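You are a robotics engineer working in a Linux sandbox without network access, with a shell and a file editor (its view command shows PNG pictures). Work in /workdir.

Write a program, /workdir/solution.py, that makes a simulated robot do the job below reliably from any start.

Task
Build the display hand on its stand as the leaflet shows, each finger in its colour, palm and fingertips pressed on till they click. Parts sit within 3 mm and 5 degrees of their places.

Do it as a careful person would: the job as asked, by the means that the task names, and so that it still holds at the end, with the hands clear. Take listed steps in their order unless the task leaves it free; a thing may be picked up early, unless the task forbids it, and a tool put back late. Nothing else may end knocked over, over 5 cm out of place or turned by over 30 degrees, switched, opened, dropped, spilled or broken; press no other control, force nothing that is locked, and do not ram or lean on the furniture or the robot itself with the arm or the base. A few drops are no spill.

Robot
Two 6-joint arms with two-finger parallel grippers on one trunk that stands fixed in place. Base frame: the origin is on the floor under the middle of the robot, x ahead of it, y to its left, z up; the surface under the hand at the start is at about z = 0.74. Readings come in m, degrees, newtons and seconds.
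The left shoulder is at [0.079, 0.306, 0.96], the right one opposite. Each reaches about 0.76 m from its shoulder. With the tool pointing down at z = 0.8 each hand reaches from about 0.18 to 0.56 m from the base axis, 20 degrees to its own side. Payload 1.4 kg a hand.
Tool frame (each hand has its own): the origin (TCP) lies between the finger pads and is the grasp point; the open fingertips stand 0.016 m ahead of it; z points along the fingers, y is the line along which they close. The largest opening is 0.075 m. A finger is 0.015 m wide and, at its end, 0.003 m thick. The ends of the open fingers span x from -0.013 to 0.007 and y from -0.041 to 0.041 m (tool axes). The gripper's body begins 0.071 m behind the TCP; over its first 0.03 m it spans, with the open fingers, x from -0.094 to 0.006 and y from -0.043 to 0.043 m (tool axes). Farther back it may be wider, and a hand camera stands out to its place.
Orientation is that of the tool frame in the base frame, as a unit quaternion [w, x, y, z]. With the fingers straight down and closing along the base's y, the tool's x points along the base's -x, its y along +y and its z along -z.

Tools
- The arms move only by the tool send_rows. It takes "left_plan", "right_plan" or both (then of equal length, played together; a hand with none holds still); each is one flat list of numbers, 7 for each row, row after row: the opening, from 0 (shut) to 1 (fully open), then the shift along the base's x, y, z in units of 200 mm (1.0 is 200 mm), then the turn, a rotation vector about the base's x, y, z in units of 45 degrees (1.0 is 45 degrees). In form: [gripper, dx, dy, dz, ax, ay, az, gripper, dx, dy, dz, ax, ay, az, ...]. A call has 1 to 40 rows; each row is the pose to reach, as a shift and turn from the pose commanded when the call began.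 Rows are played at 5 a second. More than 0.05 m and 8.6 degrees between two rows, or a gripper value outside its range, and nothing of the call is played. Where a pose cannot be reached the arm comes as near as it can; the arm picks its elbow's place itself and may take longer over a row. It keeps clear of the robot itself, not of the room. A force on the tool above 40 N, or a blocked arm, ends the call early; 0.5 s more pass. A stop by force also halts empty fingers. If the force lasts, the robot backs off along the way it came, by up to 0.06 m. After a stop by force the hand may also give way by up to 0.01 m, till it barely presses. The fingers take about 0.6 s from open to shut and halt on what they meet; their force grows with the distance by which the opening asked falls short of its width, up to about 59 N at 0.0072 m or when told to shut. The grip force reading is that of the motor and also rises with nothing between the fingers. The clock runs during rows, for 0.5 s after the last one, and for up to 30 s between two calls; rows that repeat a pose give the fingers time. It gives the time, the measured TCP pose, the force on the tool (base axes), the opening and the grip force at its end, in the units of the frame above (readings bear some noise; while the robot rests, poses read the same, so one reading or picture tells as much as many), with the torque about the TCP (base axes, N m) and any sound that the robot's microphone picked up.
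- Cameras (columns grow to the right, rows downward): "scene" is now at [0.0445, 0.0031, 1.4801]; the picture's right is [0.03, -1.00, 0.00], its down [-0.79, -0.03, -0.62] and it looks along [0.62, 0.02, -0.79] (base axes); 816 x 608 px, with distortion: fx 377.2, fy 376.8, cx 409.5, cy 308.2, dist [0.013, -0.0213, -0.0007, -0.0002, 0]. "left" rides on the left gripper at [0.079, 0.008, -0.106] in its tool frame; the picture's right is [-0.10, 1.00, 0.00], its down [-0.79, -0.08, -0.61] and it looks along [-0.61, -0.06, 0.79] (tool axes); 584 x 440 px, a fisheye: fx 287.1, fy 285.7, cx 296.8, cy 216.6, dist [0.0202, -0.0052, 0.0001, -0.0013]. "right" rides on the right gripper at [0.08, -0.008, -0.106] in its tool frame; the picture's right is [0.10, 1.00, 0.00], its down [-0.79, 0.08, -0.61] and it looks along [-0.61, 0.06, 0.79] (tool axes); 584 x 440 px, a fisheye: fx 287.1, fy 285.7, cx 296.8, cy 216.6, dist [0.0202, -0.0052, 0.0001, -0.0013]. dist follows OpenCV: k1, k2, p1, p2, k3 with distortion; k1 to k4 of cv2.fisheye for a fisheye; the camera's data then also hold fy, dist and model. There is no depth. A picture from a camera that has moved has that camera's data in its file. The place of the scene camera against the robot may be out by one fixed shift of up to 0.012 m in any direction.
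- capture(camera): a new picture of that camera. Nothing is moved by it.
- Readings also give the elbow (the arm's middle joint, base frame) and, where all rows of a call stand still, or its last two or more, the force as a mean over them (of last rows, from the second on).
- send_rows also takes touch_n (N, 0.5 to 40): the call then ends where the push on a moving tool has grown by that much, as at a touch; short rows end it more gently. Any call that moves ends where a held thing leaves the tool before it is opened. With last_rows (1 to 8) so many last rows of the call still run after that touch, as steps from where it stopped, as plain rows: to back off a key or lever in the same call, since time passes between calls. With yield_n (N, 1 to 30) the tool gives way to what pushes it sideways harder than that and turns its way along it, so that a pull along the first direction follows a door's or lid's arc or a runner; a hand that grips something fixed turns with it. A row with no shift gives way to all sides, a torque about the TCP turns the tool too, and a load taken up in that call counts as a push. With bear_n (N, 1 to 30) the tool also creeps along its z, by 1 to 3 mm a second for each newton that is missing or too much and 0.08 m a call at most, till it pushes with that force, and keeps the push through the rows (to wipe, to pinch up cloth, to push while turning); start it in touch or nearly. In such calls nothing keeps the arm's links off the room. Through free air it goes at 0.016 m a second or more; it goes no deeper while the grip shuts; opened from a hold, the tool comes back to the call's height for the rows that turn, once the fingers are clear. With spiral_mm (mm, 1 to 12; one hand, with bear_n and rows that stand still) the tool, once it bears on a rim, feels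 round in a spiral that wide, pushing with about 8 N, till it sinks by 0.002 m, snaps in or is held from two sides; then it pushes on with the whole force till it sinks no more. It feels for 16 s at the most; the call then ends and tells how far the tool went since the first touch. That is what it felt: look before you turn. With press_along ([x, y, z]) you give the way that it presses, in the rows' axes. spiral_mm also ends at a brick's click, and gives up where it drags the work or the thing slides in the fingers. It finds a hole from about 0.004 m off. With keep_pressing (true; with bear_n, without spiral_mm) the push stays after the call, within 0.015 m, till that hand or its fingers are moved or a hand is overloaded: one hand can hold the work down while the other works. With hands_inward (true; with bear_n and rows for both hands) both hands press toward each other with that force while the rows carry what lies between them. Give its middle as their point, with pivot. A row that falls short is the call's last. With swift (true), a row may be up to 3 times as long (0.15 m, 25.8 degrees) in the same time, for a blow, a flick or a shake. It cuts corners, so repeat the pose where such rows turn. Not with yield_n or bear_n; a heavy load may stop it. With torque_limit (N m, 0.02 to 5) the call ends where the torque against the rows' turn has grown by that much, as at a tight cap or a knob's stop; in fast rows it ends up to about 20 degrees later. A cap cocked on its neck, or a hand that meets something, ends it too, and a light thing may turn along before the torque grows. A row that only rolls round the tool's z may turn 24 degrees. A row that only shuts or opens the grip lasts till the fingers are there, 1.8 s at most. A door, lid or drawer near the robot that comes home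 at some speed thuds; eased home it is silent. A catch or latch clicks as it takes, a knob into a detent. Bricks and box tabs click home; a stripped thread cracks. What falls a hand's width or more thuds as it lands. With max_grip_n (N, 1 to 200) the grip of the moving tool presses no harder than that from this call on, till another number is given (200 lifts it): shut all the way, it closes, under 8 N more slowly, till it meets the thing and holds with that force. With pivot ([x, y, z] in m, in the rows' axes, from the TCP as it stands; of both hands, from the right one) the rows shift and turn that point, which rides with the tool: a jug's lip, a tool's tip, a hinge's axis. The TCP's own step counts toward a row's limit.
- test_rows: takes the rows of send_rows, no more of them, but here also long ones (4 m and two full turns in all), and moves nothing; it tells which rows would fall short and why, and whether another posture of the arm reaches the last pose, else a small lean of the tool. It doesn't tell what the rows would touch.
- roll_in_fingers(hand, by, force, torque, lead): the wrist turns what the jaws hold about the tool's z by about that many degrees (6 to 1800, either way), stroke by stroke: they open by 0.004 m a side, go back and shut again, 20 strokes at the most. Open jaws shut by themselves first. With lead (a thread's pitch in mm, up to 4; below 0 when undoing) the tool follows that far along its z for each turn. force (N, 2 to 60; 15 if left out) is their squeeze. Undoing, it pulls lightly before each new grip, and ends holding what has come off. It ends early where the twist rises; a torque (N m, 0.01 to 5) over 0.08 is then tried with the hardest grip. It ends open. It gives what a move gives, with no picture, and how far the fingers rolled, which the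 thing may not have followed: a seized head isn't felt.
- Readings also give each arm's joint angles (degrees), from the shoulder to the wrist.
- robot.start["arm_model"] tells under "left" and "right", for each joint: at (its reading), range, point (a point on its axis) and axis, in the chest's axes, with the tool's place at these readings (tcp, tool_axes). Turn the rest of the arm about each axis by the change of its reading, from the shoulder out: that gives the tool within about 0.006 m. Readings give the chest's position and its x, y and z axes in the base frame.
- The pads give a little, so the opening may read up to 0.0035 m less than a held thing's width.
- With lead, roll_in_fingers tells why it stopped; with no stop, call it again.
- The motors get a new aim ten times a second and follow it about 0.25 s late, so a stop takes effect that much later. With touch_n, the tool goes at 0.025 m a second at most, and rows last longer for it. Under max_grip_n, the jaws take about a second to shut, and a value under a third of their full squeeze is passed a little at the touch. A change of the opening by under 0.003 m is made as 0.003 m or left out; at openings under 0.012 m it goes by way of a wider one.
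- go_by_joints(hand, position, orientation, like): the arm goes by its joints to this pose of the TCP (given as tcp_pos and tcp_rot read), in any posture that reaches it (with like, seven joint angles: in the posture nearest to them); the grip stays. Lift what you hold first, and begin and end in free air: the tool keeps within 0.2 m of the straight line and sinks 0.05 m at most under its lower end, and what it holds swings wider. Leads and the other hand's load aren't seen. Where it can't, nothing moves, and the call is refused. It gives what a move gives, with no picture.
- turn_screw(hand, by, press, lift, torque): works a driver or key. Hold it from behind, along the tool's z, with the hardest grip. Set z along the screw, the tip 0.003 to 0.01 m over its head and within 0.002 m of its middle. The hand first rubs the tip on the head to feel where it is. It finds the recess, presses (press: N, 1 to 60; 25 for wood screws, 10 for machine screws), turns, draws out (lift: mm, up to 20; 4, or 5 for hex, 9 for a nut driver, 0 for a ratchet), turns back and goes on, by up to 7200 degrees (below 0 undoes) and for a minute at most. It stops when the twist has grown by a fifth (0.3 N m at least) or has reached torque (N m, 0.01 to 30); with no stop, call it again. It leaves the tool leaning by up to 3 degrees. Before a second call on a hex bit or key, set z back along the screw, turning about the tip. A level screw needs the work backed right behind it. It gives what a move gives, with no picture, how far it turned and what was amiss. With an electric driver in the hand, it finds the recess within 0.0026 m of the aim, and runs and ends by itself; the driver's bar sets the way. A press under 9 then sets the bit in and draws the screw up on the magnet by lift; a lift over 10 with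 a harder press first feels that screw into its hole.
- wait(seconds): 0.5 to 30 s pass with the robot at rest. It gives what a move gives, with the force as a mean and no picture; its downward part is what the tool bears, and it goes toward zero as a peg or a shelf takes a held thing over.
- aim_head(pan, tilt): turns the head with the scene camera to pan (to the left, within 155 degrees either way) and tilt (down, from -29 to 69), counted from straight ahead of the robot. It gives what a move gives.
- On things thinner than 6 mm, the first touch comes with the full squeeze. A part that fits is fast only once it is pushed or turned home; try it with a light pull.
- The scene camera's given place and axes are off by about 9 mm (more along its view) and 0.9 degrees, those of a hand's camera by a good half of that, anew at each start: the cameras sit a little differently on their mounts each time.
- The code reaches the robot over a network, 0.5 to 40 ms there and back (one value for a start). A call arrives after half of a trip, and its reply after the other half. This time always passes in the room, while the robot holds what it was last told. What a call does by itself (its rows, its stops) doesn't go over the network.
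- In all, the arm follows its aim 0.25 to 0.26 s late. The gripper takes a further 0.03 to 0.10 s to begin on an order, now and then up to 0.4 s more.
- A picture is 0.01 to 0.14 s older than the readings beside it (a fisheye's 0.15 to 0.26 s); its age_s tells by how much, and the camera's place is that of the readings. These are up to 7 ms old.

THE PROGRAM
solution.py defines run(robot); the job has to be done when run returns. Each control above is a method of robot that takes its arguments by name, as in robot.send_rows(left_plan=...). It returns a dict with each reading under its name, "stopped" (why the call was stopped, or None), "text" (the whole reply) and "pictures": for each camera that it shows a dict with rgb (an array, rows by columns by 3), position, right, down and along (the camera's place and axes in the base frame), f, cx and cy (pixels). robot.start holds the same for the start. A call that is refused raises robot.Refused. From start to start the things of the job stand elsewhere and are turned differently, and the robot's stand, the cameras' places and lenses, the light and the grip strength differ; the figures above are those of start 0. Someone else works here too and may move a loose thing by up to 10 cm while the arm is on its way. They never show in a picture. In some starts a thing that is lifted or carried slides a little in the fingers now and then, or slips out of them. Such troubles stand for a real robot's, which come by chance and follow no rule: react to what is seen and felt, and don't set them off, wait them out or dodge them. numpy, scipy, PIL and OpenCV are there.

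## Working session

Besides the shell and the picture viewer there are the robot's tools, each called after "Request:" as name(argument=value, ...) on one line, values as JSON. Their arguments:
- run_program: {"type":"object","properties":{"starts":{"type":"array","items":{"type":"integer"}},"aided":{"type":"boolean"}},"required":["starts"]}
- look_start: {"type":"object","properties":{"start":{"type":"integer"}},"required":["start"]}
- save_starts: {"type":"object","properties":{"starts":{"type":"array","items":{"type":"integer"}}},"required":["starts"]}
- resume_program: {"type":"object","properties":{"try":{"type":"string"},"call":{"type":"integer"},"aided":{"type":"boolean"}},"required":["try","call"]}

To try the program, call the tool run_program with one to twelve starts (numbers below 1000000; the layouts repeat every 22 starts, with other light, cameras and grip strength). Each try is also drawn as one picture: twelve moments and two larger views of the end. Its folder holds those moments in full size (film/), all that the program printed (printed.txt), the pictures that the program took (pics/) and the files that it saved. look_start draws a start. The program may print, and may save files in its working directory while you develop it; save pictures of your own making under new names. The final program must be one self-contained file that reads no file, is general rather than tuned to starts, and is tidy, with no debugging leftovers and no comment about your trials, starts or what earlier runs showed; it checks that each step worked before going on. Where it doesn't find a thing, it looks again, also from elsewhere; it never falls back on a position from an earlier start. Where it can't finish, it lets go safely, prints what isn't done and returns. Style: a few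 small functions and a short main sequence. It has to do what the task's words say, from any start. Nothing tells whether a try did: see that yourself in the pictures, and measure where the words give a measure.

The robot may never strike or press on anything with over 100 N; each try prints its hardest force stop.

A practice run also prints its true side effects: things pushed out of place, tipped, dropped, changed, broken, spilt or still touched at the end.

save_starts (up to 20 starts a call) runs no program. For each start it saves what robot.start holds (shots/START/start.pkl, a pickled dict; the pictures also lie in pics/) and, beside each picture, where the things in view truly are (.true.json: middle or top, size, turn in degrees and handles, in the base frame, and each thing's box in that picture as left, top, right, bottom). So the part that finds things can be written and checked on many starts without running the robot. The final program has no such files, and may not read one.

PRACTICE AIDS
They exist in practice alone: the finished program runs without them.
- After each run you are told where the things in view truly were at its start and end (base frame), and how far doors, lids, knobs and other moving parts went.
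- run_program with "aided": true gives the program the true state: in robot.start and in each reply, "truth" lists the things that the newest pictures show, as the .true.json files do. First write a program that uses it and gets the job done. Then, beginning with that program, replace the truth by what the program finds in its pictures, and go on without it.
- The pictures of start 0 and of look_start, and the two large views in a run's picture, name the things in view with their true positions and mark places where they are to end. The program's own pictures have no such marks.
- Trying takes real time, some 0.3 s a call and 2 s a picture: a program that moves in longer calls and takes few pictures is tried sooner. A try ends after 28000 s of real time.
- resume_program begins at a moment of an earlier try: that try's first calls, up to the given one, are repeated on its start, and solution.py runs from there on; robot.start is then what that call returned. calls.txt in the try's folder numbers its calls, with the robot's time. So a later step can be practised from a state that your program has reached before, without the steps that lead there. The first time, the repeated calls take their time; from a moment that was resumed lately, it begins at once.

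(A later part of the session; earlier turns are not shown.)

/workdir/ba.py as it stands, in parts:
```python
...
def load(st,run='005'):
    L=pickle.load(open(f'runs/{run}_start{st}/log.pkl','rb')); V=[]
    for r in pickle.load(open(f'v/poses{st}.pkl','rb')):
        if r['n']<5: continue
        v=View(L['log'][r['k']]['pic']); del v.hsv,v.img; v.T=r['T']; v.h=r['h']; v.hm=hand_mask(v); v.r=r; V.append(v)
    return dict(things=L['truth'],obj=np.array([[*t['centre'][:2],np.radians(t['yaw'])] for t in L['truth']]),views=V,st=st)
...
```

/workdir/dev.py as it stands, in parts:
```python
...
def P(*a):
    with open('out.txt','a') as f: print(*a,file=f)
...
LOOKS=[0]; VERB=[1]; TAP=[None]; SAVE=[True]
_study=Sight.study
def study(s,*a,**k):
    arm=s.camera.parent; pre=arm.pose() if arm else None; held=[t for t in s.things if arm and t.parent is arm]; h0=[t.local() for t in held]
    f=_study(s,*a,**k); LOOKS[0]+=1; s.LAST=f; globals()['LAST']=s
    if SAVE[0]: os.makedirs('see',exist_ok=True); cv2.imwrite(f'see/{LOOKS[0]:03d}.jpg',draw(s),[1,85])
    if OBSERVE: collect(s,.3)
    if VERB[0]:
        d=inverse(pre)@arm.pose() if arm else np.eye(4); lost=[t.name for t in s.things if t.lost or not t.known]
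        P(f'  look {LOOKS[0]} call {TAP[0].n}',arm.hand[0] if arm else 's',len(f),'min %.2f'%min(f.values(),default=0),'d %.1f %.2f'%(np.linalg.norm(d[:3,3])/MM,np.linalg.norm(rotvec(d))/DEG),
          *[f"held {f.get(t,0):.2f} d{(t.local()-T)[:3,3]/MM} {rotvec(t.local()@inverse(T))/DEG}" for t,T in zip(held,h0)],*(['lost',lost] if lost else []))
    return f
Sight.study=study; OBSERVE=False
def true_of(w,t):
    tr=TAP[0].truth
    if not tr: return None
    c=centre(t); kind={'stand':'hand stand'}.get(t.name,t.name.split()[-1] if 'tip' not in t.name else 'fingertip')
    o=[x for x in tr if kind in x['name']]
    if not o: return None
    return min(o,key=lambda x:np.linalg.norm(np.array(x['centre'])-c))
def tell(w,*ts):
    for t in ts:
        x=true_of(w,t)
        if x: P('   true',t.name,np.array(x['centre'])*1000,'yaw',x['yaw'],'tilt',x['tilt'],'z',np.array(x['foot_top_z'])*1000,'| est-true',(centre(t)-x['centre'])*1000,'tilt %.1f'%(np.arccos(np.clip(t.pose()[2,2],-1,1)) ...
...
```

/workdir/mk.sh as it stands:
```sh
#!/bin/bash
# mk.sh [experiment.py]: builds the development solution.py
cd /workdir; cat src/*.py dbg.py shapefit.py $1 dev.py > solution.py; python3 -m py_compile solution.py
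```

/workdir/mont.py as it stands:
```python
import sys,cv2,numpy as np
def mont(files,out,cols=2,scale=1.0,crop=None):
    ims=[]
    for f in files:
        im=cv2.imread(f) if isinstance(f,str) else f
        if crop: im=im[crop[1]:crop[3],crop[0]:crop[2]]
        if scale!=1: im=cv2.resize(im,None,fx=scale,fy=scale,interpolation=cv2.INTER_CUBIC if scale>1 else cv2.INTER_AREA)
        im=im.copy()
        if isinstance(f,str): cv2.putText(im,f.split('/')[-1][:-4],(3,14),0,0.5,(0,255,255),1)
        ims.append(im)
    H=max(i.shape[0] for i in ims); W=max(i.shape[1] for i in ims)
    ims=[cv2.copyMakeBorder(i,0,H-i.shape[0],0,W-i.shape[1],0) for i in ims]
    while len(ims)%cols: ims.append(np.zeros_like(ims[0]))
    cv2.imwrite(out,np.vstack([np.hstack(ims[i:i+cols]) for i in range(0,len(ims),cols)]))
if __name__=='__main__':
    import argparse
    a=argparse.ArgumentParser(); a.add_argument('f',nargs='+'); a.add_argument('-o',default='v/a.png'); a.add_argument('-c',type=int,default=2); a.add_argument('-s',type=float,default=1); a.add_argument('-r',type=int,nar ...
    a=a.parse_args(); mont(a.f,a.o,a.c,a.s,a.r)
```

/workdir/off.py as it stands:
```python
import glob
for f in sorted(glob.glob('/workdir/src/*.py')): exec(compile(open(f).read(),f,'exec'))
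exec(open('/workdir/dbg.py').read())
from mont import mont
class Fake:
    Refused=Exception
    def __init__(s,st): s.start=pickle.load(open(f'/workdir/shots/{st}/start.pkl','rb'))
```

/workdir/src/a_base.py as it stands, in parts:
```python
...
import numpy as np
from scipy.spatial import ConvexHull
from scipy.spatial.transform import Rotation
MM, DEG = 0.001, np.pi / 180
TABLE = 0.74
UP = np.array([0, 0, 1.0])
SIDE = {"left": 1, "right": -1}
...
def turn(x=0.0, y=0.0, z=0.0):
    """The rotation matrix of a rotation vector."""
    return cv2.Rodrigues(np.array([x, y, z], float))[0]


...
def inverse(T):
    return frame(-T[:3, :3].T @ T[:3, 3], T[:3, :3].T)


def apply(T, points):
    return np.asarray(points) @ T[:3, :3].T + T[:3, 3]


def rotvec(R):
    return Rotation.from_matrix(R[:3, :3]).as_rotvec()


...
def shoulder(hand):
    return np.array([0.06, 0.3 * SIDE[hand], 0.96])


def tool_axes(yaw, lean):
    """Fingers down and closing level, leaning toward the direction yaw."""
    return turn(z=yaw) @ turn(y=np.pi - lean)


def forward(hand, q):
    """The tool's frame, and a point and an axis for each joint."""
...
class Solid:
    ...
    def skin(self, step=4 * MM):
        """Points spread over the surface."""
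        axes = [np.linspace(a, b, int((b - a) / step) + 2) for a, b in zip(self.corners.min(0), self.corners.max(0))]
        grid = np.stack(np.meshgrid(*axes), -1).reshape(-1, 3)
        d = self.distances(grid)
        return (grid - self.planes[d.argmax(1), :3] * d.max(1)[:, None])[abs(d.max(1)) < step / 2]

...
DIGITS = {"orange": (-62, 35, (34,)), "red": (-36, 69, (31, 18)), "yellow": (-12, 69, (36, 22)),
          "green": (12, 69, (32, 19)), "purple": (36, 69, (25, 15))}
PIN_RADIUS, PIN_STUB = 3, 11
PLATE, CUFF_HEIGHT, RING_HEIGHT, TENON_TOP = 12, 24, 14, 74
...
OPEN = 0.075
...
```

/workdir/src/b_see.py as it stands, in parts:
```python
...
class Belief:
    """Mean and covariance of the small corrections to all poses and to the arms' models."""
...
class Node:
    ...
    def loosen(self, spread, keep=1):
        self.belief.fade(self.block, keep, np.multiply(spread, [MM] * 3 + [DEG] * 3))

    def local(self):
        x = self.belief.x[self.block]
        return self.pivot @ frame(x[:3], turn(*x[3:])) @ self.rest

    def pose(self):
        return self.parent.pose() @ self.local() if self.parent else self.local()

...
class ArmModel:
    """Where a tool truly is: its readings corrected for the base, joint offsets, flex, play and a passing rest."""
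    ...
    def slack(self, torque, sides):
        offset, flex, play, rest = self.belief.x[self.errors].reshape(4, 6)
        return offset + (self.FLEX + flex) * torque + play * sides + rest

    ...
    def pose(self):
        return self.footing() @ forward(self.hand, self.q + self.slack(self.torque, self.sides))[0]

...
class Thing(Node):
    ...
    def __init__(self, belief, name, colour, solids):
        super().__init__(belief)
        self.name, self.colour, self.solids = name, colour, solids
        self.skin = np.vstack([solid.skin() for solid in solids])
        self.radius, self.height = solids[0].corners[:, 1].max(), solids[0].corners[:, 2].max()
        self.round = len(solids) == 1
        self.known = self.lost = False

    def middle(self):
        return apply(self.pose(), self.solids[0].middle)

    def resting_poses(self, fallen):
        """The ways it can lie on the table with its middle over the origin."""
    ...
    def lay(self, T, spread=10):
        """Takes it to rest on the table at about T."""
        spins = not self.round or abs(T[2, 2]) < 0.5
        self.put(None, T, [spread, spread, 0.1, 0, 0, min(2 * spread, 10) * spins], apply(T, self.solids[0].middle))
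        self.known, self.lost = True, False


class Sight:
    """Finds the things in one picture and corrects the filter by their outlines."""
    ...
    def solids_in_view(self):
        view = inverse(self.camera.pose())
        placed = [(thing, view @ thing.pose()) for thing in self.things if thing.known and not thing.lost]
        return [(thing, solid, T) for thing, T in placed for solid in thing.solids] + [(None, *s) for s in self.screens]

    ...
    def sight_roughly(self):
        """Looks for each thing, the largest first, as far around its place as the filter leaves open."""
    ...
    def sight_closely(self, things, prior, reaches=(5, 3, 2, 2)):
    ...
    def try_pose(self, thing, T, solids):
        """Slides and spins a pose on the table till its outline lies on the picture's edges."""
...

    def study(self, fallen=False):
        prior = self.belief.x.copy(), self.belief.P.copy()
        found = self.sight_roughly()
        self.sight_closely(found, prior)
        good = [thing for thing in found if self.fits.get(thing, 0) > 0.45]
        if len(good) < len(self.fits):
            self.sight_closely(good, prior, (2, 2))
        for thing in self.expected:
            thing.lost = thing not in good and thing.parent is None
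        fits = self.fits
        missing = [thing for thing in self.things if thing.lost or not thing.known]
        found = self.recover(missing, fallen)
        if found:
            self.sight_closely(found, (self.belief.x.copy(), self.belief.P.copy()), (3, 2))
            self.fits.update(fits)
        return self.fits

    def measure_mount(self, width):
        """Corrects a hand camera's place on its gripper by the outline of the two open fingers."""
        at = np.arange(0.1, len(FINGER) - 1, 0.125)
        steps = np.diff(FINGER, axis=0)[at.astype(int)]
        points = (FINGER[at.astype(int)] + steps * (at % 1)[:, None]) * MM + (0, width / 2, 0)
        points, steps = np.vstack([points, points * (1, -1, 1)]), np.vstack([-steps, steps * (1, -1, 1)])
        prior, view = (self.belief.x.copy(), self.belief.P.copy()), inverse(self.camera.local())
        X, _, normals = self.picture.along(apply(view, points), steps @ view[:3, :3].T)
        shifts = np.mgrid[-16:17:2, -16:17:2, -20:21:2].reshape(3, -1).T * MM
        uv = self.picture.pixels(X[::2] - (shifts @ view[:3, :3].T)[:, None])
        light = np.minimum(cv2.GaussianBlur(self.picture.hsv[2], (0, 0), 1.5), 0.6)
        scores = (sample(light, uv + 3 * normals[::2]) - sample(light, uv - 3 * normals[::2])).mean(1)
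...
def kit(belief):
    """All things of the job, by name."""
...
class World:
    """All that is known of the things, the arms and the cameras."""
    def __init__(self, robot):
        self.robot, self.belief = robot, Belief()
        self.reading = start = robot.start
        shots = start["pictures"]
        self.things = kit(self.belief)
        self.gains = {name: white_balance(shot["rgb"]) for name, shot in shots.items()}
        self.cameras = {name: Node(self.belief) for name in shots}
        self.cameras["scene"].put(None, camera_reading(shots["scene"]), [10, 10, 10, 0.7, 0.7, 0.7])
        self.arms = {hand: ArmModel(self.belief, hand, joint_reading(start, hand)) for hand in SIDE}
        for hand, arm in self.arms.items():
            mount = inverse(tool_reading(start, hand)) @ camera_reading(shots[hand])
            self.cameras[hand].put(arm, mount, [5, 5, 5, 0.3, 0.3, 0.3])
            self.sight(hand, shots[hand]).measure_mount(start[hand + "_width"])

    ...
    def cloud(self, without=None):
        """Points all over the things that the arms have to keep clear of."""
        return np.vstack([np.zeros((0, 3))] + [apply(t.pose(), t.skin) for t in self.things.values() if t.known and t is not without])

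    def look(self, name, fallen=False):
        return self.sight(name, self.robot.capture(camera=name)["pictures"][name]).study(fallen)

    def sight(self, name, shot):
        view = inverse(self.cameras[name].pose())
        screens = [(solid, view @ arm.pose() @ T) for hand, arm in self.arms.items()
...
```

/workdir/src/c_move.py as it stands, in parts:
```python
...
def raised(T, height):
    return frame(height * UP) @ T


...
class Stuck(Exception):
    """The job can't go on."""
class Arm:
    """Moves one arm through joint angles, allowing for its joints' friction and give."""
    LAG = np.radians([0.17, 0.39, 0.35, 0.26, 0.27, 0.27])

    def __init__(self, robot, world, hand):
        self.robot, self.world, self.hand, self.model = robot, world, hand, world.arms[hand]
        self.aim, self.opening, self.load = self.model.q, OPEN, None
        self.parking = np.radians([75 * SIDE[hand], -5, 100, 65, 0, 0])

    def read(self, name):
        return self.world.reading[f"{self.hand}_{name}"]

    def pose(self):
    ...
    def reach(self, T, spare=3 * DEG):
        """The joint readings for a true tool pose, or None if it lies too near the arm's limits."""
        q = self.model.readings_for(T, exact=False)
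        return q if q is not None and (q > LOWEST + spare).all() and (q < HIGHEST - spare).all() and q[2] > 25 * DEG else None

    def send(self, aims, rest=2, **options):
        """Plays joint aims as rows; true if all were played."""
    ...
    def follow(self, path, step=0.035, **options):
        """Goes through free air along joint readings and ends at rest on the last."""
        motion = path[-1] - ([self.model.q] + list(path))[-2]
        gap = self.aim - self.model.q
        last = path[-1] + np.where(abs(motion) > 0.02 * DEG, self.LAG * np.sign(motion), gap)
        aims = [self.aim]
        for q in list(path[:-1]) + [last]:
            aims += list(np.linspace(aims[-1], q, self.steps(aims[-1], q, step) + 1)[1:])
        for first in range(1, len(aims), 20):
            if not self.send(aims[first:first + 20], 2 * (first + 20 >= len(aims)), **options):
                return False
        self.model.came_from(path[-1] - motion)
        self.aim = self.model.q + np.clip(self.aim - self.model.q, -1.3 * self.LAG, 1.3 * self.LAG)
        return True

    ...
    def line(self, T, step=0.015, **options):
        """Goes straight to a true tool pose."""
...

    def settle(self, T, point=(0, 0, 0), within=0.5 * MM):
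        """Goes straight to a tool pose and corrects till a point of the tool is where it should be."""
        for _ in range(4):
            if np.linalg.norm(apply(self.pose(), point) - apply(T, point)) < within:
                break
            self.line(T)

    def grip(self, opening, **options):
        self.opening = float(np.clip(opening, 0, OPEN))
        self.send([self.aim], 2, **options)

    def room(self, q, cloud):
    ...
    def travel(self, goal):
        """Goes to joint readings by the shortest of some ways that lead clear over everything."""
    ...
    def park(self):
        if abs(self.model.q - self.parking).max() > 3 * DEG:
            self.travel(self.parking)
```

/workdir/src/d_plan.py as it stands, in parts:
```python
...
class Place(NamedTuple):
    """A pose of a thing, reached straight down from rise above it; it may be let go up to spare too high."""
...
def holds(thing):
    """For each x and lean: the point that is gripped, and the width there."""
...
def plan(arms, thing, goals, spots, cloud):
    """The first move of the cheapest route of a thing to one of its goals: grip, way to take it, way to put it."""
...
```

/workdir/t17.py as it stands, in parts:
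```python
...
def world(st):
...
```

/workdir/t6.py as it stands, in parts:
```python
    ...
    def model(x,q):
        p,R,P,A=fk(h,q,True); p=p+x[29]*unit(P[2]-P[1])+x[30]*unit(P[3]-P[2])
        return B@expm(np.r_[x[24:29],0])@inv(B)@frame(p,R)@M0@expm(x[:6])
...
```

```bash
cd /workdir && python3 - <<'EOF'
p='/workdir/src/c_move.py'; s=open(p).read()
a=s.index('    def settle(self'); b=s.index('    def grip(self')
s=s[:a]+'''    def levers(self, point):
        """How a point in the room moves with each joint."""
        _, points, axes = forward(self.hand, self.model.q + self.model.slack(self.model.torque, self.model.sides))
        return np.cross(axes @ self.model.footing()[:3, :3].T, point - apply(self.model.footing(), points))

    def shift(self, change):
        """Turns some joints a little while friction holds the others."""
        q, sign = self.model.q, np.sign(change)
        gap = self.aim - q
        return self.send([q + np.where(sign, change + sign * np.maximum(self.LAG, sign * gap), 0.6 * gap)], 1)

    def nudge(self, point, target, within, dipping=False):
        """Brings a point of the tool to a target by the fewest and finest joints; true if it was there already.

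        With dipping it only has to be where the shoulder alone would lower it onto the target.
        """
        for tries in range(6):
            here = apply(self.pose(), point)
            levers = self.levers(here)
            flatten = np.eye(3) - np.outer(levers[1], UP) / levers[1, 2] * dipping
            miss, offers = flatten @ (target - here), []
            if np.linalg.norm(miss) < within:
                break
            for joints in (list(c) for n in (1, 2, 3) for c in itertools.combinations(range(6), n)):
                A, change = np.vstack([flatten @ levers[joints].T, 0.2 * levers[joints, 2], 0.015 * np.eye(len(joints))]), np.zeros(6)
                change[joints], residual = np.linalg.lstsq(A, np.pad(miss, (0, len(A) - 3)), rcond=None)[:2]
                offers.append((residual.sum() + np.square(A * 0.13 * DEG).sum(), change))
            self.shift(min(offers, key=lambda offer: offer[0])[1])
        return tries == 0

    def dip(self, point, depth):
        """Lowers a point of the tool by the shoulder alone, which hardly lets it stray."""
        return self.shift(-depth / self.levers(apply(self.pose(), point))[1, 2] * (np.arange(6) == 1))

    def press(self, point, forces):
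        """Pushes straight down at a point of the tool, harder and harder till a click is heard."""
        start, give = self.model.q, self.GIVE * -self.levers(apply(self.pose(), point))[:, 2]
        for force in forces:
            whole = self.send([start + force * give], 1)
            clicked = "click" in self.world.reading["text"]
            if clicked or not whole:
                break
        self.send([self.model.q - force * ArmModel.FLEX * give / self.GIVE], 1)
        return clicked

'''+s[b:]
s=s.replace('''0.27, 0.27])
''','''0.27, 0.27])
    GIVE = ArmModel.FLEX + 1 / np.array([80, 80, 80, 15, 15, 15])
''')
s=s.replace('''self.aim = self.model.q + np.clip(self.aim - self.model.q, -1.3 * self.LAG, 1.3 * self.LAG)''','''self.aim = self.model.q + np.clip(self.aim - self.model.q, -2 * self.LAG, 2 * self.LAG)''')
s=s.replace('''        self.send([self.aim], 2, **options)
''','''        self.send([self.aim], 1, **options)
''')
open(p,'w').write(s)

p='/workdir/src/b_see.py'; s=open(p).read()
s=s.replace('''        self.known = self.lost = False
''','''        self.known = self.lost = False
        self.judged_from = np.inf
''')
s=s.replace('''    def study(self, fallen=False):
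        prior = self.belief.x.copy(), self.belief.P.copy()
        found = self.sight_roughly()
        self.sight_closely(found, prior)
        good = [thing for thing in found if self.fits.get(thing, 0) > 0.45]
''','''    def reconsider(self, thing):
        """Tries the other ways in which a fingertip may lie, once it is seen from nearer than before."""
        distance, solids = np.linalg.norm(thing.middle() - self.camera.pose()[:3, 3]), self.solids_in_view()
        if distance < 0.85 * thing.judged_from:
            spot = frame(thing.middle() * (1, 1, 0))
            tried = [self.try_pose(thing, T, solids) for T in [thing.pose()] + [spot @ T for T in thing.resting_poses(True)[::3]]]
            fit, T = max(tried, key=lambda t: t[0])
            if fit > tried[0][0] + 0.02 and fit > 0.6 and T[:3, 2] @ thing.pose()[:3, 2] < 0.97:
                thing.lay(T, 3)
                self.sight_closely([thing], (self.belief.x.copy(), self.belief.P.copy()), (2, 2))
            thing.judged_from = distance if fit > 0.6 else thing.judged_from

    def study(self, fallen=False):
        prior = self.belief.x.copy(), self.belief.P.copy()
        found = self.sight_roughly()
        self.sight_closely(found, prior)
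        good = [thing for thing in found if self.fits.get(thing, 0) > 0.45]
''')
s=s.replace('''        fits = self.fits
        missing =''','''        fits = self.fits
        for thing in good:
            if thing.colour == "blue" and thing.parent is None and thing in self.expected:
                self.reconsider(thing)
        missing =''')
s=s.replace('''            self.sight_closely(found, (self.belief.x.copy(), self.belief.P.copy()), (3, 2))
            self.fits.update(fits)
        return self.fits
''','''            self.sight_closely(found, (self.belief.x.copy(), self.belief.P.copy()), (3, 2))
        self.fits = {**fits, **self.fits}
        return self.fits

    def upright_card(self):
        """Points over the leaflet, whose foot is the lower edge of a large white patch at the back."""
        mask = cv2.morphologyEx((self.picture.mask("white") > 0.5).astype(np.uint8), cv2.MORPH_CLOSE, np.ones((5, 5)))
        cv2.drawContours(mask, cv2.findContours(mask, cv2.RETR_EXTERNAL, cv2.CHAIN_APPROX_SIMPLE)[0], -1, 1, -1)
        mask = cv2.morphologyEx(mask, cv2.MORPH_OPEN, np.ones((61, 31)))
        camera = self.camera.pose()
        rays = self.picture.rays(np.argwhere(mask[:-1, ::4] > mask[1:, ::4])[:, ::-1] * (4.0, 1)) @ camera[:3, :3].T
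        feet = camera[:3, 3] + rays * (TABLE - camera[2, 3]) / rays[:, 2:]
        feet = feet[(feet[:, 0] > 0.55) & (feet[:, 0] < 0.95) & (abs(feet[:, 1]) < 0.7)]
        return (feet[:, None] + np.arange(0, 0.26, 0.01)[:, None] * UP).reshape(-1, 3)
''')
s=s.replace("        self.known, self.lost = True, False\n","        self.known, self.lost, self.judged_from = True, False, np.inf\n")
s=s.replace("        self.things = kit(self.belief)\n","        self.things, self.fixtures = kit(self.belief), np.zeros((0, 3))\n")
s=s.replace("np.vstack([np.zeros((0, 3))] + [apply","np.vstack([self.fixtures] + [apply")
s=s.replace('''    def look(self, name, fallen=False):
        return self.sight(name, self.robot.capture(camera=name)["pictures"][name]).study(fallen)

    def sight(self, name, shot):
''','''    def look(self, name):
        return self.sight(name).study(self.fallen)

    def sight(self, name, shot=None):
        shot = shot or self.robot.capture(camera=name)["pictures"][name]
''')
s=s.replace("        self.robot, self.belief = robot, Belief()\n","        self.robot, self.belief, self.fallen = robot, Belief(), False\n")
open(p,'w').write(s)
EOF
cat > src/e_job.py <<'EOF'


# ---------------------------------------------------------------- the job

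# Poses for the right hand from which its camera surveys the table: x, y, z, yaw, lean.
VIEWS = [(0.28, -0.32, 0.95, 0, 0), (0.32, -0.12, 0.97, 60, 5), (0.44, -0.2, 0.99, -25, 25), (0.36, -0.34, 0.94, 40, -5)]


class Seat(NamedTuple):
    """Where a part ends on its support, and how far above that it meets its pin (all in mm)."""
    support: Thing
    x: float
    z: float
    entry: float
    clicks: bool = False

    def frame(self):
        return frame(np.array([self.x, 0, self.z]) * MM)

    def places(self, thing):
        spare = 0 if self.clicks else self.entry - (12 if self.support.name == "palm" else 30)
        return [Place(self.support.pose() @ self.frame() @ frame(R=turn(z=yaw)), (self.entry + 20) * MM, spare * MM,
                      (5 if self.support.name == "palm" else 14) * MM) for yaw in ((0,) if thing.round else (0, np.pi))]


class Builder:
    """The skills of the job."""

    def __init__(self, robot):
        self.world = World(robot)
        self.things = self.world.things
        self.arms = {hand: Arm(robot, self.world, hand) for hand in SIDE}
        self.area = None

    def use(self, hand):
        """The arm of that hand, with the other one out of its way."""
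        for arm in self.arms.values():
            if arm.hand != hand:
                arm.park()
        return self.arms.get(hand)

    def view(self, hand, x, y, z, yaw, lean):
        arm = self.use(hand)
        q = arm.reach(frame((x, -y * SIDE[hand], z), tool_axes(-yaw * DEG * SIDE[hand], lean * DEG)))
        if q is not None and arm.room(q, self.world.cloud()) > 0.02:
            arm.travel(q)
            self.world.look(hand)

    def survey(self):
        """Finds the parts, and learns the arms' errors from a few views."""
        self.world.sight("scene", self.world.robot.start["pictures"]["scene"]).study()
        self.use(None)
        sight = self.world.sight("scene")
        sight.study()
        self.world.fixtures = sight.upright_card()
        for hand in SIDE:
            for view in VIEWS:
                self.view(hand, *view)
        self.area = ConvexHull([t.middle()[:2] for t in self.things.values() if t.known]).equations

    def free_spots(self, thing):
        """A few empty spots among the parts, handy for either arm or for both."""
        grid = np.mgrid[0.2:0.7:0.015, -0.6:0.6:0.015].reshape(2, -1).T
        grid = grid[(grid @ self.area[:, :2].T + self.area[:, 2]).max(1) < 0]
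        room = cKDTree(self.world.cloud(thing)[:, :2]).query(grid)[0] - abs(thing.skin[:, 0]).max()
        far = np.array([np.linalg.norm(grid - shoulder(hand)[:2], axis=1) for hand in SIDE])
        spots, free = [], room > 0.025
        for unhandy in (abs(far - 0.38).max(0), *abs(far - 0.38), abs(far - 0.38).max(0), *abs(far - 0.3)):
            if free.any():
                spots.append(grid[free][(np.minimum(room, 0.08) - 0.5 * unhandy)[free].argmax()])
                free &= np.linalg.norm(grid - spots[-1], axis=1) > 0.06
        return spots

    def sees(self, arm, thing):
        return self.world.look(arm.hand).get(thing, 0) > 0.45

    def take(self, thing, grip, way):
        """Picks a thing up; false if it isn't where it was thought to be or doesn't stay in the fingers."""
        arm, hold = self.use(grip.hand), inverse(way.place.T) @ way.tool
        point, width = holds(thing)[grip.x, grip.lean]
        arm.opening = min(width + way.place.play, OPEN)
        arm.travel(arm.reach(raised(way.tool, way.place.rise)))
        self.world.look(arm.hand)
        moved = inverse(way.place.T) @ thing.pose()
        if thing.lost or np.linalg.norm(moved[:3, 3]) > 5 * MM or np.linalg.norm(rotvec(moved)) > 10 * DEG:
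            return False
        arm.line(raised(thing.pose() @ hold, 1 * MM))
        self.world.look(arm.hand)
        arm.nudge(GRIP_POINT, apply(thing.pose(), point), 1.5 * MM)
        arm.grip(0)
        held = inverse(arm.pose()) @ thing.pose()
        held[1, 3] -= apply(held, point)[1]
        thing.put(arm.model, held, [1, 0.3, 1, 1, 2, 1], apply(held, point))
        arm.load = thing
        arm.line(raised(arm.pose(), way.place.rise))
        return abs(arm.read("width") - width) < 4 * MM

    def let_go(self, arm, way):
        arm.grip(arm.read("width") + way.place.play)
        thing, arm.load = arm.load, None
        return thing.pose()

    def set_down(self, arm, thing, target, way):
        arm.travel(arm.reach(raised(way.tool, way.place.rise)))
        thing.loosen([1, 0.1, 1, 0.2, 2, 0.2])
        self.world.look(arm.hand)
        arm.line(target @ inverse(thing.local()))
        T = self.let_go(arm, way)
        rest = way.place.T
        thing.lay(frame((apply(T, thing.solids[0].middle) - apply(rest, thing.solids[0].middle)) * (1, 1, 0)) @ rest, 3)
        arm.line(raised(arm.pose(), way.place.rise))
        self.world.look(arm.hand)

    def thread(self, arm, thing, seat, target, way):
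        """Lowers the held thing onto its pin; target is its final pose on the support."""
        def goal(height):
            return raised(seat.support.pose() @ target, height) @ inverse(thing.local())

        def height():
            return (inverse(seat.support.pose() @ target) @ thing.pose())[2, 3]

        entry = seat.entry * MM
        arm.travel(arm.reach(raised(way.tool, way.place.rise)))
        thing.loosen([1, 0.1, 1, 0.2, 2, 0.2])
        self.world.look(arm.hand)
        for attempt in range(3):
            arm.line(goal(entry + 7 * MM))
            for _ in range(3):
                self.world.look(arm.hand)
                if arm.nudge(thing.local()[:3, 3], apply(seat.support.pose() @ target, entry * UP), 0.7 * MM, dipping=True):
                    break
            arm.dip(thing.local()[:3, 3], height() - entry + 5 * MM)
            P('  dip h %.1f'%((height()-entry)/MM), (inverse(seat.support.pose() @ target) @ thing.pose())[:2, 3]/MM)
            depth = max(way.height, entry - 15 * MM)
            arm.line(goal(depth))
            P('  in h %.1f'%((height()-depth)/MM), (inverse(seat.support.pose() @ target) @ thing.pose())[:2, 3]/MM, arm.read('wrist_force'))
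            if height() < entry - 6 * MM:
                break
        arm.line(goal(way.height))
        P('  end h %.1f'%((height()-way.height)/MM), (inverse(seat.support.pose() @ target) @ thing.pose())[:2, 3]/MM, arm.read('wrist_force'))
        if seat.clicks:
            P('  click', arm.press(thing.local()[:3, 3], range(5, 31, 5)))
        self.let_go(arm, way)
        thing.put(seat.support, target, [0.4, 0.4, 2, 0.5, 0.5, 0 if thing.round else 2])
        arm.line(raised(arm.pose(), way.place.rise - way.height))
        return self.sees(arm, thing)

    def mount(self, thing, seat):
        """Brings a part onto its seat, by way of the table if it has to be taken anew."""
        for _ in range(6):
            goals, footing = seat.places(thing), seat.support.pose()
            move = plan(self.arms.values(), thing, goals, self.free_spots(thing), self.world.cloud(thing))
            if not move:
                break
            grip, take, put = move
            P(thing.name, grip, 'cost %.1f %.1f h %.0f'%(take.cost,put.cost,put.height/MM), 'call', TAP[0].n)
            if self.take(thing, grip, take):
                P('  width', self.arms[grip.hand].read('width'))
                target = put.tool @ inverse(take.tool) @ take.place.T
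                if not any(put.place is goal for goal in goals):
                    self.set_down(self.arms[grip.hand], thing, target, put)
                elif self.thread(self.arms[grip.hand], thing, seat, inverse(footing) @ target, put):
                    P('  seated', (thing.local()-seat.frame())[:3,3]/MM, rotvec(thing.local()@inverse(inverse(footing) @ target))/DEG); tell(self.world, thing, seat.support)
                    return
                else: break
            elif thing.parent: break
        raise Stuck(f"the {thing.name} isn't in its place")


def run(robot):
    builder = Builder(robot)
    things = builder.things
    stand, palm = things["stand"], things["palm"]
    builder.survey()
    builder.mount(things["cuff"], Seat(stand, 0, PLATE, TENON_TOP - PLATE))
    builder.mount(things["wrist ring"], Seat(stand, 0, PLATE + CUFF_HEIGHT, TENON_TOP - PLATE - CUFF_HEIGHT))
    builder.mount(palm, Seat(stand, 0, PLATE + CUFF_HEIGHT + RING_HEIGHT, TENON_TOP - PLATE - CUFF_HEIGHT - RING_HEIGHT, True))
    for row, kind in enumerate(("long", "short")):
        for colour, (x, foot, lengths) in DIGITS.items():
            if row < len(lengths):
                builder.mount(things[f"{kind} {colour} segment"], Seat(palm, x, foot + sum(lengths[:row]), sum(lengths[row:]) + PIN_STUB))
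    for n, (x, foot, lengths) in enumerate(sorted(DIGITS.values(), key=lambda d: d[1] + sum(d[2]))):
        builder.mount(things[f"fingertip {n + 1}"], Seat(palm, x, foot + sum(lengths), PIN_STUB, True))
    builder.use(None)
EOF
sed -i 's/from scipy.spatial import ConvexHull/from scipy.spatial import ConvexHull, cKDTree/' src/a_base.py
cat > e2.py <<'EOF'
def EXPERIMENT(robot):
    builder = Builder(robot)
    things = builder.things
    stand, palm = things["stand"], things["palm"]
    builder.survey()
    builder.mount(things["cuff"], Seat(stand, 0, PLATE, TENON_TOP - PLATE))
    builder.mount(things["wrist ring"], Seat(stand, 0, PLATE + CUFF_HEIGHT, TENON_TOP - PLATE - CUFF_HEIGHT))
    builder.mount(palm, Seat(stand, 0, PLATE + CUFF_HEIGHT + RING_HEIGHT, TENON_TOP - PLATE - CUFF_HEIGHT - RING_HEIGHT, True))
EOF
python3 - <<'EOF'
p='/workdir/dev.py'; s=open(p).read()
s=s.replace("def true_of(w,t):","""_shift=Arm.shift
def shift(s,c):
    q=s.model.q; r=_shift(s,c)
    if VERB[0]: P('    shift',c/DEG,'got',(s.model.q-q)/DEG)
    return r
Arm.shift=shift
def true_of(w,t):""")
open(p,'w').write(s)
EOF
./mk.sh e2.py
```

```text
(no output)
```

Request:
run_program(starts=[0], aided=true)

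```text
start 0: the program ran to its end; ended at 73 s after 45 calls; force stops 0; side effects: none; picture: runs/011_start0/film.png
truly, at the start (base frame, m): hand stand middle [0.476, -0.042, 0.777], turned -95.0 degrees; cuff middle [0.325, 0.005, 0.752], turned -53.0 degrees; wrist ring middle [0.423, -0.303, 0.747], turned 41.0 degrees; long finger segment middle [0.346, -0.074, 0.757], turned 131.0 degrees; long finger segment middle [0.562, -0.266, 0.755], turned -97.0 degrees; short finger segment middle [0.488, -0.18, 0.749], turned 12.0 degrees; long finger segment middle [0.416, -0.158, 0.758], turned -103.0 degrees; short finger segment middle [0.46, 0.37, 0.751], turned -42.0 degrees; long finger segment middle [0.369, 0.114, 0.756], turned -92.0 degrees; short finger segment middle [0.421, -0.418, 0.749], turned 13.0 degrees; long finger segment middle [0.366, -0.266, 0.752], turned -19.0 degrees; short finger segment middle [0.427, 0.234, 0.747], turned -82.0 degrees; palm middle [0.629, -0.149, 0.809], turned -69.0 degrees; fingertip middle [0.36, 0.375, 0.749], turned -177.0 degrees; fingertip middle [0.506, 0.138, 0.749], turned -61.0 degrees; fingertip middle [0.442, 0.131, 0.749], turned 160.0 degrees
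truly, at the end (base frame, m): hand stand middle [0.476, -0.042, 0.777], turned -95.0 degrees; cuff middle [0.475, -0.042, 0.766], turned 28.0 degrees; wrist ring middle [0.383, -0.357, 0.747], turned 41.0 degrees; long finger segment middle [0.346, -0.074, 0.757], turned 131.0 degrees; long finger segment middle [0.562, -0.266, 0.755], turned -97.0 degrees; short finger segment middle [0.488, -0.18, 0.749], turned 12.0 degrees; long finger segment middle [0.416, -0.158, 0.758], turned -103.0 degrees; short finger segment middle [0.46, 0.37, 0.751], turned -42.0 degrees; long finger segment middle [0.369, 0.114, 0.756], turned -92.0 degrees; short finger segment middle [0.421, -0.418, 0.749], turned 13.0 degrees; long finger segment middle [0.366, -0.266, 0.752], turned -19.0 degrees; short finger segment middle [0.427, 0.234, 0.747], turned -82.0 degrees; palm middle [0.629, -0.149, 0.809], turned -69.0 degrees; fingertip middle [0.36, 0.375, 0.749], turned -177.0 degrees; fingertip middle [0.506, 0.138, 0.749], turned -61.0 degrees; fingertip middle [0.442, 0.131, 0.749], turned 160.0 degrees
Traceback (most recent call last):
  File "solution.py", line 1394, in run
    try: _run(tap)
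         ~~~~^^^^^
  File "solution.py", line 1343, in EXPERIMENT
    builder.mount(things["wrist ring"], Seat(stand, 0, PLATE + CUFF_HEIGHT, TENON_TOP - PLATE - CUFF_HEIGHT))
    ~~~~~~~~~~~~~^^^^^^^^^^^^^^^^^^^^^^^^^^^^^^^^^^^^^^^^^^^^^^^^^^^^^^^^^^^^^^^^^^^^^^^^^^^^^^^^^^^^^^^^^^^^
  File "solution.py", line 1226, in mount
    raise Stuck(f"the {thing.name} isn't in its place")
<run_path>.Stuck: the wrist ring isn't in its place
```

```bash
cd /workdir; cat runs/011_start0/out.txt | cut -c1-200 | grep -v '^  File\|^    ~\|^    [a-z]*[.(:]'; ls runs/011_start0/see
```

```text
  look 1 call 0 s 18 min 0.84 d 0.0 0.00
  look 2 call 3 s 18 min 0.88 d 0.0 0.00
  look 3 call 5 l 7 min 0.91 d 8.9 3.77
  look 4 call 7 l 9 min 0.80 d 5.1 0.94
  look 5 call 9 l 5 min 0.91 d 3.1 0.34
  look 6 call 11 l 6 min 0.93 d 0.3 0.20
  look 7 call 14 r 9 min 0.87 d 5.0 3.78
  look 8 call 16 r 11 min 0.82 d 6.1 0.90
  look 9 call 18 r 7 min 0.86 d 2.4 0.32
  look 10 call 20 r 10 min 0.81 d 0.9 0.28
cuff Grip(hand='right', x=0, lean=0, spin=None) cost 0.1 0.3 h 0 call 20
  look 11 call 22 r 4 min 0.87 d 0.9 0.33
  look 12 call 24 r 3 min 0.82 d 0.2 0.09
    shift [ 0.    0.    0.   -0.39  0.   -1.1 ] got [ 0.02  0.16  0.04 -0.54 -0.11 -1.2 ]
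  width 0.0512
  look 13 call 29 r 8 min 0.53 d 1.8 0.39 held 0.00 d[0. 0. 0.] [0. 0. 0.] lost ['stand']
  look 14 call 31 r 7 min 0.47 d 0.8 0.10 held 0.00 d[0. 0. 0.] [0. 0. 0.] lost ['stand']
    shift [ 0.    0.37 -0.71  0.    0.   -0.4 ] got [ 0.04  0.11 -0.19 -0.19 -0.01 -0.2 ]
    shift [ 0.    0.    0.    0.    0.   -1.44] got [-0.02  0.21 -0.39  0.1   0.   -1.7 ]
    shift [0.   0.   0.   0.   0.   0.94] got [ 0.08  0.02 -0.06  0.04  0.    0.81]
  look 15 call 35 r 7 min 0.52 d 0.7 0.09 held 0.00 d[0. 0. 0.] [0. 0. 0.] lost ['stand']
    shift [0.   0.   0.   0.   0.   0.74] got [-0.04  0.05 -0.07  0.04 -0.01  0.79]
  look 16 call 37 r 7 min 0.50 d 0.1 0.02 held 0.00 d[0. 0. 0.] [0. 0. 0.] lost ['stand']
    shift [0.  0.9 0.  0.  0.  0. ] got [-0.01  0.51  0.73 -0.47 -0.1  -0.09]
  dip h -5.0 [-1.27  1.48]
  in h 0.1 [-0.95  1.1 ] [-2.0, -1.1, -0.7]
  end h 1.7 [-0.08  1.58] [-0.3, -1.3, 1.4]
  look 17 call 43 r 9 min 0.50 d 1.1 0.07 lost ['stand']
  seated [-0.4   0.67  2.52] [-0.13 -0.08 -0.  ]
   true cuff [475. -42. 766.] yaw 28.0 tilt 0 z [754. 778.] | est-true [ 4.3  -6.62  0.68] tilt 0.2
   true stand [476. -42. 777.] yaw -95.0 tilt 0 z [740. 814.] | est-true [ 4.04 -6.26  0.16] tilt 0.0
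wrist ring Grip(hand='right', x=0, lean=20, spin=None) cost 0.4 0.1 h 7 call 43
  look 18 call 45 r 11 min 0.63 d 1.5 0.15
Traceback (most recent call last):
<run_path>.Stuck: the wrist ring isn't in its place

real 50 in calls 42 calls 45 looks 18
001.jpg
002.jpg
003.jpg
004.jpg
005.jpg
006.jpg
007.jpg
008.jpg
009.jpg
010.jpg
011.jpg
012.jpg
013.jpg
014.jpg
015.jpg
016.jpg
017.jpg
018.jpg
```

```bash
cd /workdir && python3 mont.py runs/011_start0/see/0{12,13,16,17,18}.jpg -c 3 -s .55 -o v/a.png
```

```text
(no output)
```

View /workdir/v/a.png

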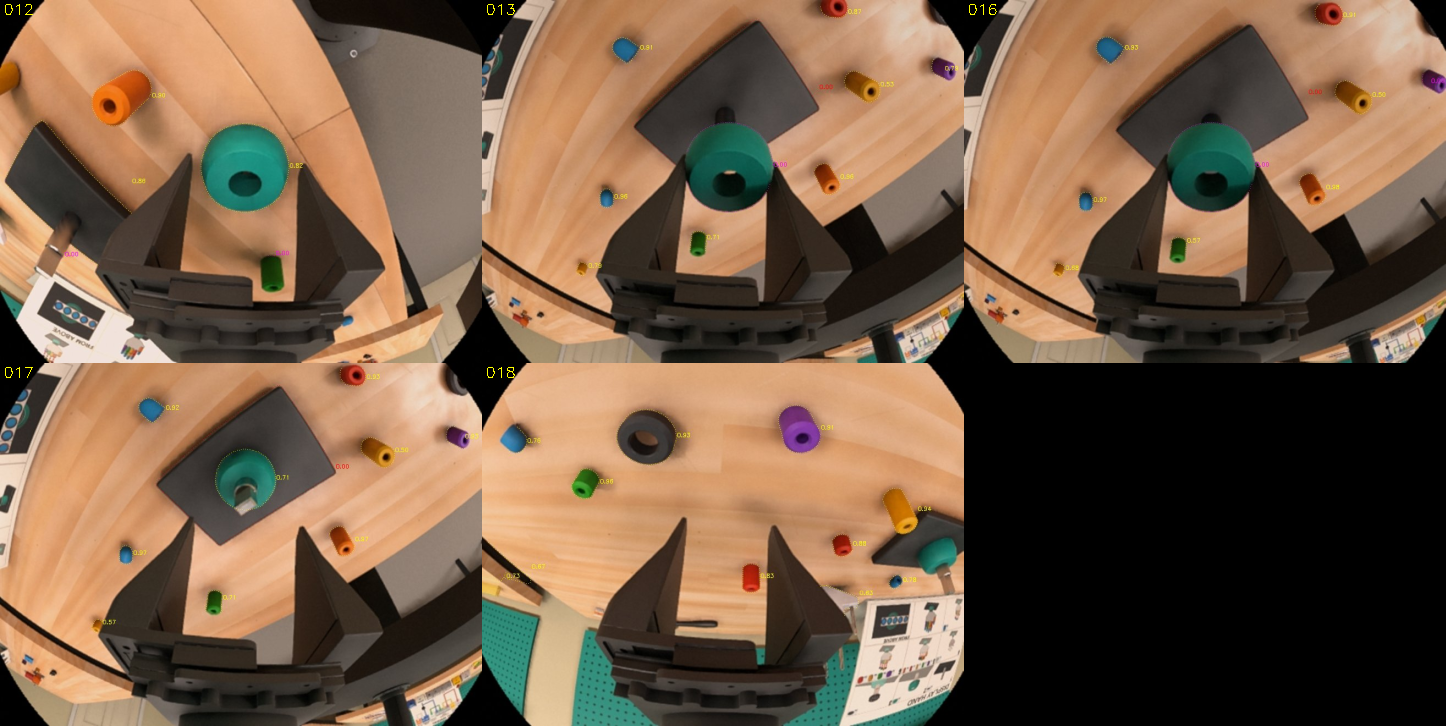

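```bash
cd /workdir && cat >> dbg.py <<'EOF'
def snap(w):
    pn=lambda p:None if p is None else p.name if isinstance(p,Thing) else p.hand
    node=lambda n:{k:(pn(v) if k=='parent' else v) for k,v in vars(n).items() if k not in('belief','solids','skin')}
    return dict(x=w.belief.x.copy(),P=w.belief.P.copy(),things={k:node(t) for k,t in w.things.items()},cams={k:node(t) for k,t in w.cameras.items()},arms={h:{k:v for k,v in vars(a).items() if k!='belief'} for h,a in w.arms.items()},
        rest={k:(v if k!='reading' else {a:b for a,b in v.items() if a!='pictures'}) for k,v in vars(w).items() if k not in('robot','belief','things','cameras','arms')})
def restore(w,s):
    w.belief.x,w.belief.P=s['x'].copy(),s['P'].copy(); vars(w).update(s['rest'])
    for h in w.arms: vars(w.arms[h]).update(s['arms'][h])
    for D,S in((w.things,s['things']),(w.cameras,s['cams'])):
        for k,n in D.items(): vars(n).update(S[k]); n.parent=w.things.get(n.parent) or w.arms.get(n.parent)
EOF
python3 - <<'EOF'
p='/workdir/dev.py'; s=open(p).read()
s=s.replace("    f=_study(s,*a,**k); LOOKS[0]+=1;","    os.makedirs('snap',exist_ok=True); pickle.dump((snap(W[0]),TAP[0].n,arm.hand if arm else 'scene'),open(f'snap/{LOOKS[0]+1:03d}.pkl','wb'))\n    f=_study(s,*a,**k); LOOKS[0]+=1;")
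s=s.replace("_study=Sight.study","W=[None]; _sight=World.sight\ndef sight(s,*a,**k): W[0]=s; return _sight(s,*a,**k)\nWorld.sight=sight\n_study=Sight.study")
open(p,'w').write(s)
EOF
cat >> off.py <<'EOF'
import json,os
class Run:
    """A finished run: at(n) gives the world before look n and its Sight."""
    def __init__(s,name):
        s.dir=glob.glob(f'/workdir/runs/{name}*')[0]; s.log=pickle.load(open(s.dir+'/log.pkl','rb')); s.start=s.log[0][2]; s.b=Builder(s); s.w=s.b.world
    def shot(s,call,cam):
        if not call: return s.start['pictures'][cam]
        d=dict(s.log[call][2]['pictures'][cam]); d['rgb']=cv2.imread(f'{s.dir}/pics/{call:03d}_{cam}.png')[...,::-1]; return d
    def at(s,n):
        sn,call,cam=pickle.load(open(f'{s.dir}/snap/{n:03d}.pkl','rb')); restore(s.w,sn); s.call=call; s.cam=cam
        for a in s.b.arms.values(): a.aim=a.model.q
        return s.w.sight(cam,s.shot(call,cam))
    def looks(s): return range(1,len(os.listdir(s.dir+'/snap'))+1)
def P(*a): print(*a)
EOF
ls runs/011_start0/pics | tr '\n' ' '; ./mk.sh e2.py; df -h /workdir | tail -1
```

```text
000_left.json 000_left.png 000_right.json 000_right.png 000_scene.json 000_scene.png 004_scene.json 004_scene.png 006_left.json 006_left.png 009_left.json 009_left.png 011_left.json 011_left.png 014_left.json 014_left.png 018_right.json 018_right.png 020_right.json 020_right.png 023_right.json 023_right.png 025_right.json 025_right.png 028_right.json 028_right.png 030_right.json 030_right.png 036_right.json 036_right.png 039_right.json 039_right.png 043_right.json 043_right.png 045_right.json 045_right.png 053_right.json 053_right.png 056_right.json 056_right.png /dev/vda        252G  1.9G   80G   3% /
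```

Request:
run_program(starts=[0], aided=true)

```text
start 0: the program ran to its end; ended at 90 s after 57 calls; force stops 0; side effects: none; picture: runs/012_start0/film.png
truly, at the start (base frame, m): hand stand middle [0.476, -0.042, 0.777], turned -95.0 degrees; cuff middle [0.325, 0.005, 0.752], turned -53.0 degrees; wrist ring middle [0.423, -0.303, 0.747], turned 41.0 degrees; long finger segment middle [0.346, -0.074, 0.757], turned 131.0 degrees; long finger segment middle [0.562, -0.266, 0.755], turned -97.0 degrees; short finger segment middle [0.488, -0.18, 0.749], turned 12.0 degrees; long finger segment middle [0.416, -0.158, 0.758], turned -103.0 degrees; short finger segment middle [0.46, 0.37, 0.751], turned -42.0 degrees; long finger segment middle [0.369, 0.114, 0.756], turned -92.0 degrees; short finger segment middle [0.421, -0.418, 0.749], turned 13.0 degrees; long finger segment middle [0.366, -0.266, 0.752], turned -19.0 degrees; short finger segment middle [0.427, 0.234, 0.747], turned -82.0 degrees; palm middle [0.629, -0.149, 0.809], turned -69.0 degrees; fingertip middle [0.36, 0.375, 0.749], turned -177.0 degrees; fingertip middle [0.506, 0.138, 0.749], turned -61.0 degrees; fingertip middle [0.442, 0.131, 0.749], turned 160.0 degrees
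truly, at the end (base frame, m): hand stand middle [0.476, -0.042, 0.777], turned -95.0 degrees; cuff middle [0.476, -0.042, 0.766], turned 27.0 degrees; wrist ring middle [0.476, -0.042, 0.785], turned 39.0 degrees; long finger segment middle [0.346, -0.074, 0.757], turned 131.0 degrees; long finger segment middle [0.562, -0.266, 0.755], turned -97.0 degrees; short finger segment middle [0.488, -0.18, 0.749], turned 12.0 degrees; long finger segment middle [0.416, -0.158, 0.758], turned -103.0 degrees; short finger segment middle [0.46, 0.37, 0.751], turned -42.0 degrees; long finger segment middle [0.369, 0.114, 0.756], turned -92.0 degrees; short finger segment middle [0.421, -0.418, 0.749], turned 13.0 degrees; long finger segment middle [0.366, -0.266, 0.752], turned -19.0 degrees; short finger segment middle [0.427, 0.234, 0.747], turned -82.0 degrees; palm middle [0.629, -0.149, 0.809], turned -69.0 degrees; fingertip middle [0.36, 0.375, 0.749], turned -177.0 degrees; fingertip middle [0.506, 0.138, 0.749], turned -61.0 degrees; fingertip middle [0.442, 0.131, 0.749], turned 160.0 degrees
Traceback (most recent call last):
  File "solution.py", line 1408, in run
    try: _run(tap)
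         ~~~~^^^^^
  File "solution.py", line 1353, in EXPERIMENT
    builder.mount(things["wrist ring"], Seat(stand, 0, PLATE + CUFF_HEIGHT, TENON_TOP - PLATE - CUFF_HEIGHT))
    ~~~~~~~~~~~~~^^^^^^^^^^^^^^^^^^^^^^^^^^^^^^^^^^^^^^^^^^^^^^^^^^^^^^^^^^^^^^^^^^^^^^^^^^^^^^^^^^^^^^^^^^^^
  File "solution.py", line 1226, in mount
    raise Stuck(f"the {thing.name} isn't in its place")
<run_path>.Stuck: the wrist ring isn't in its place
```

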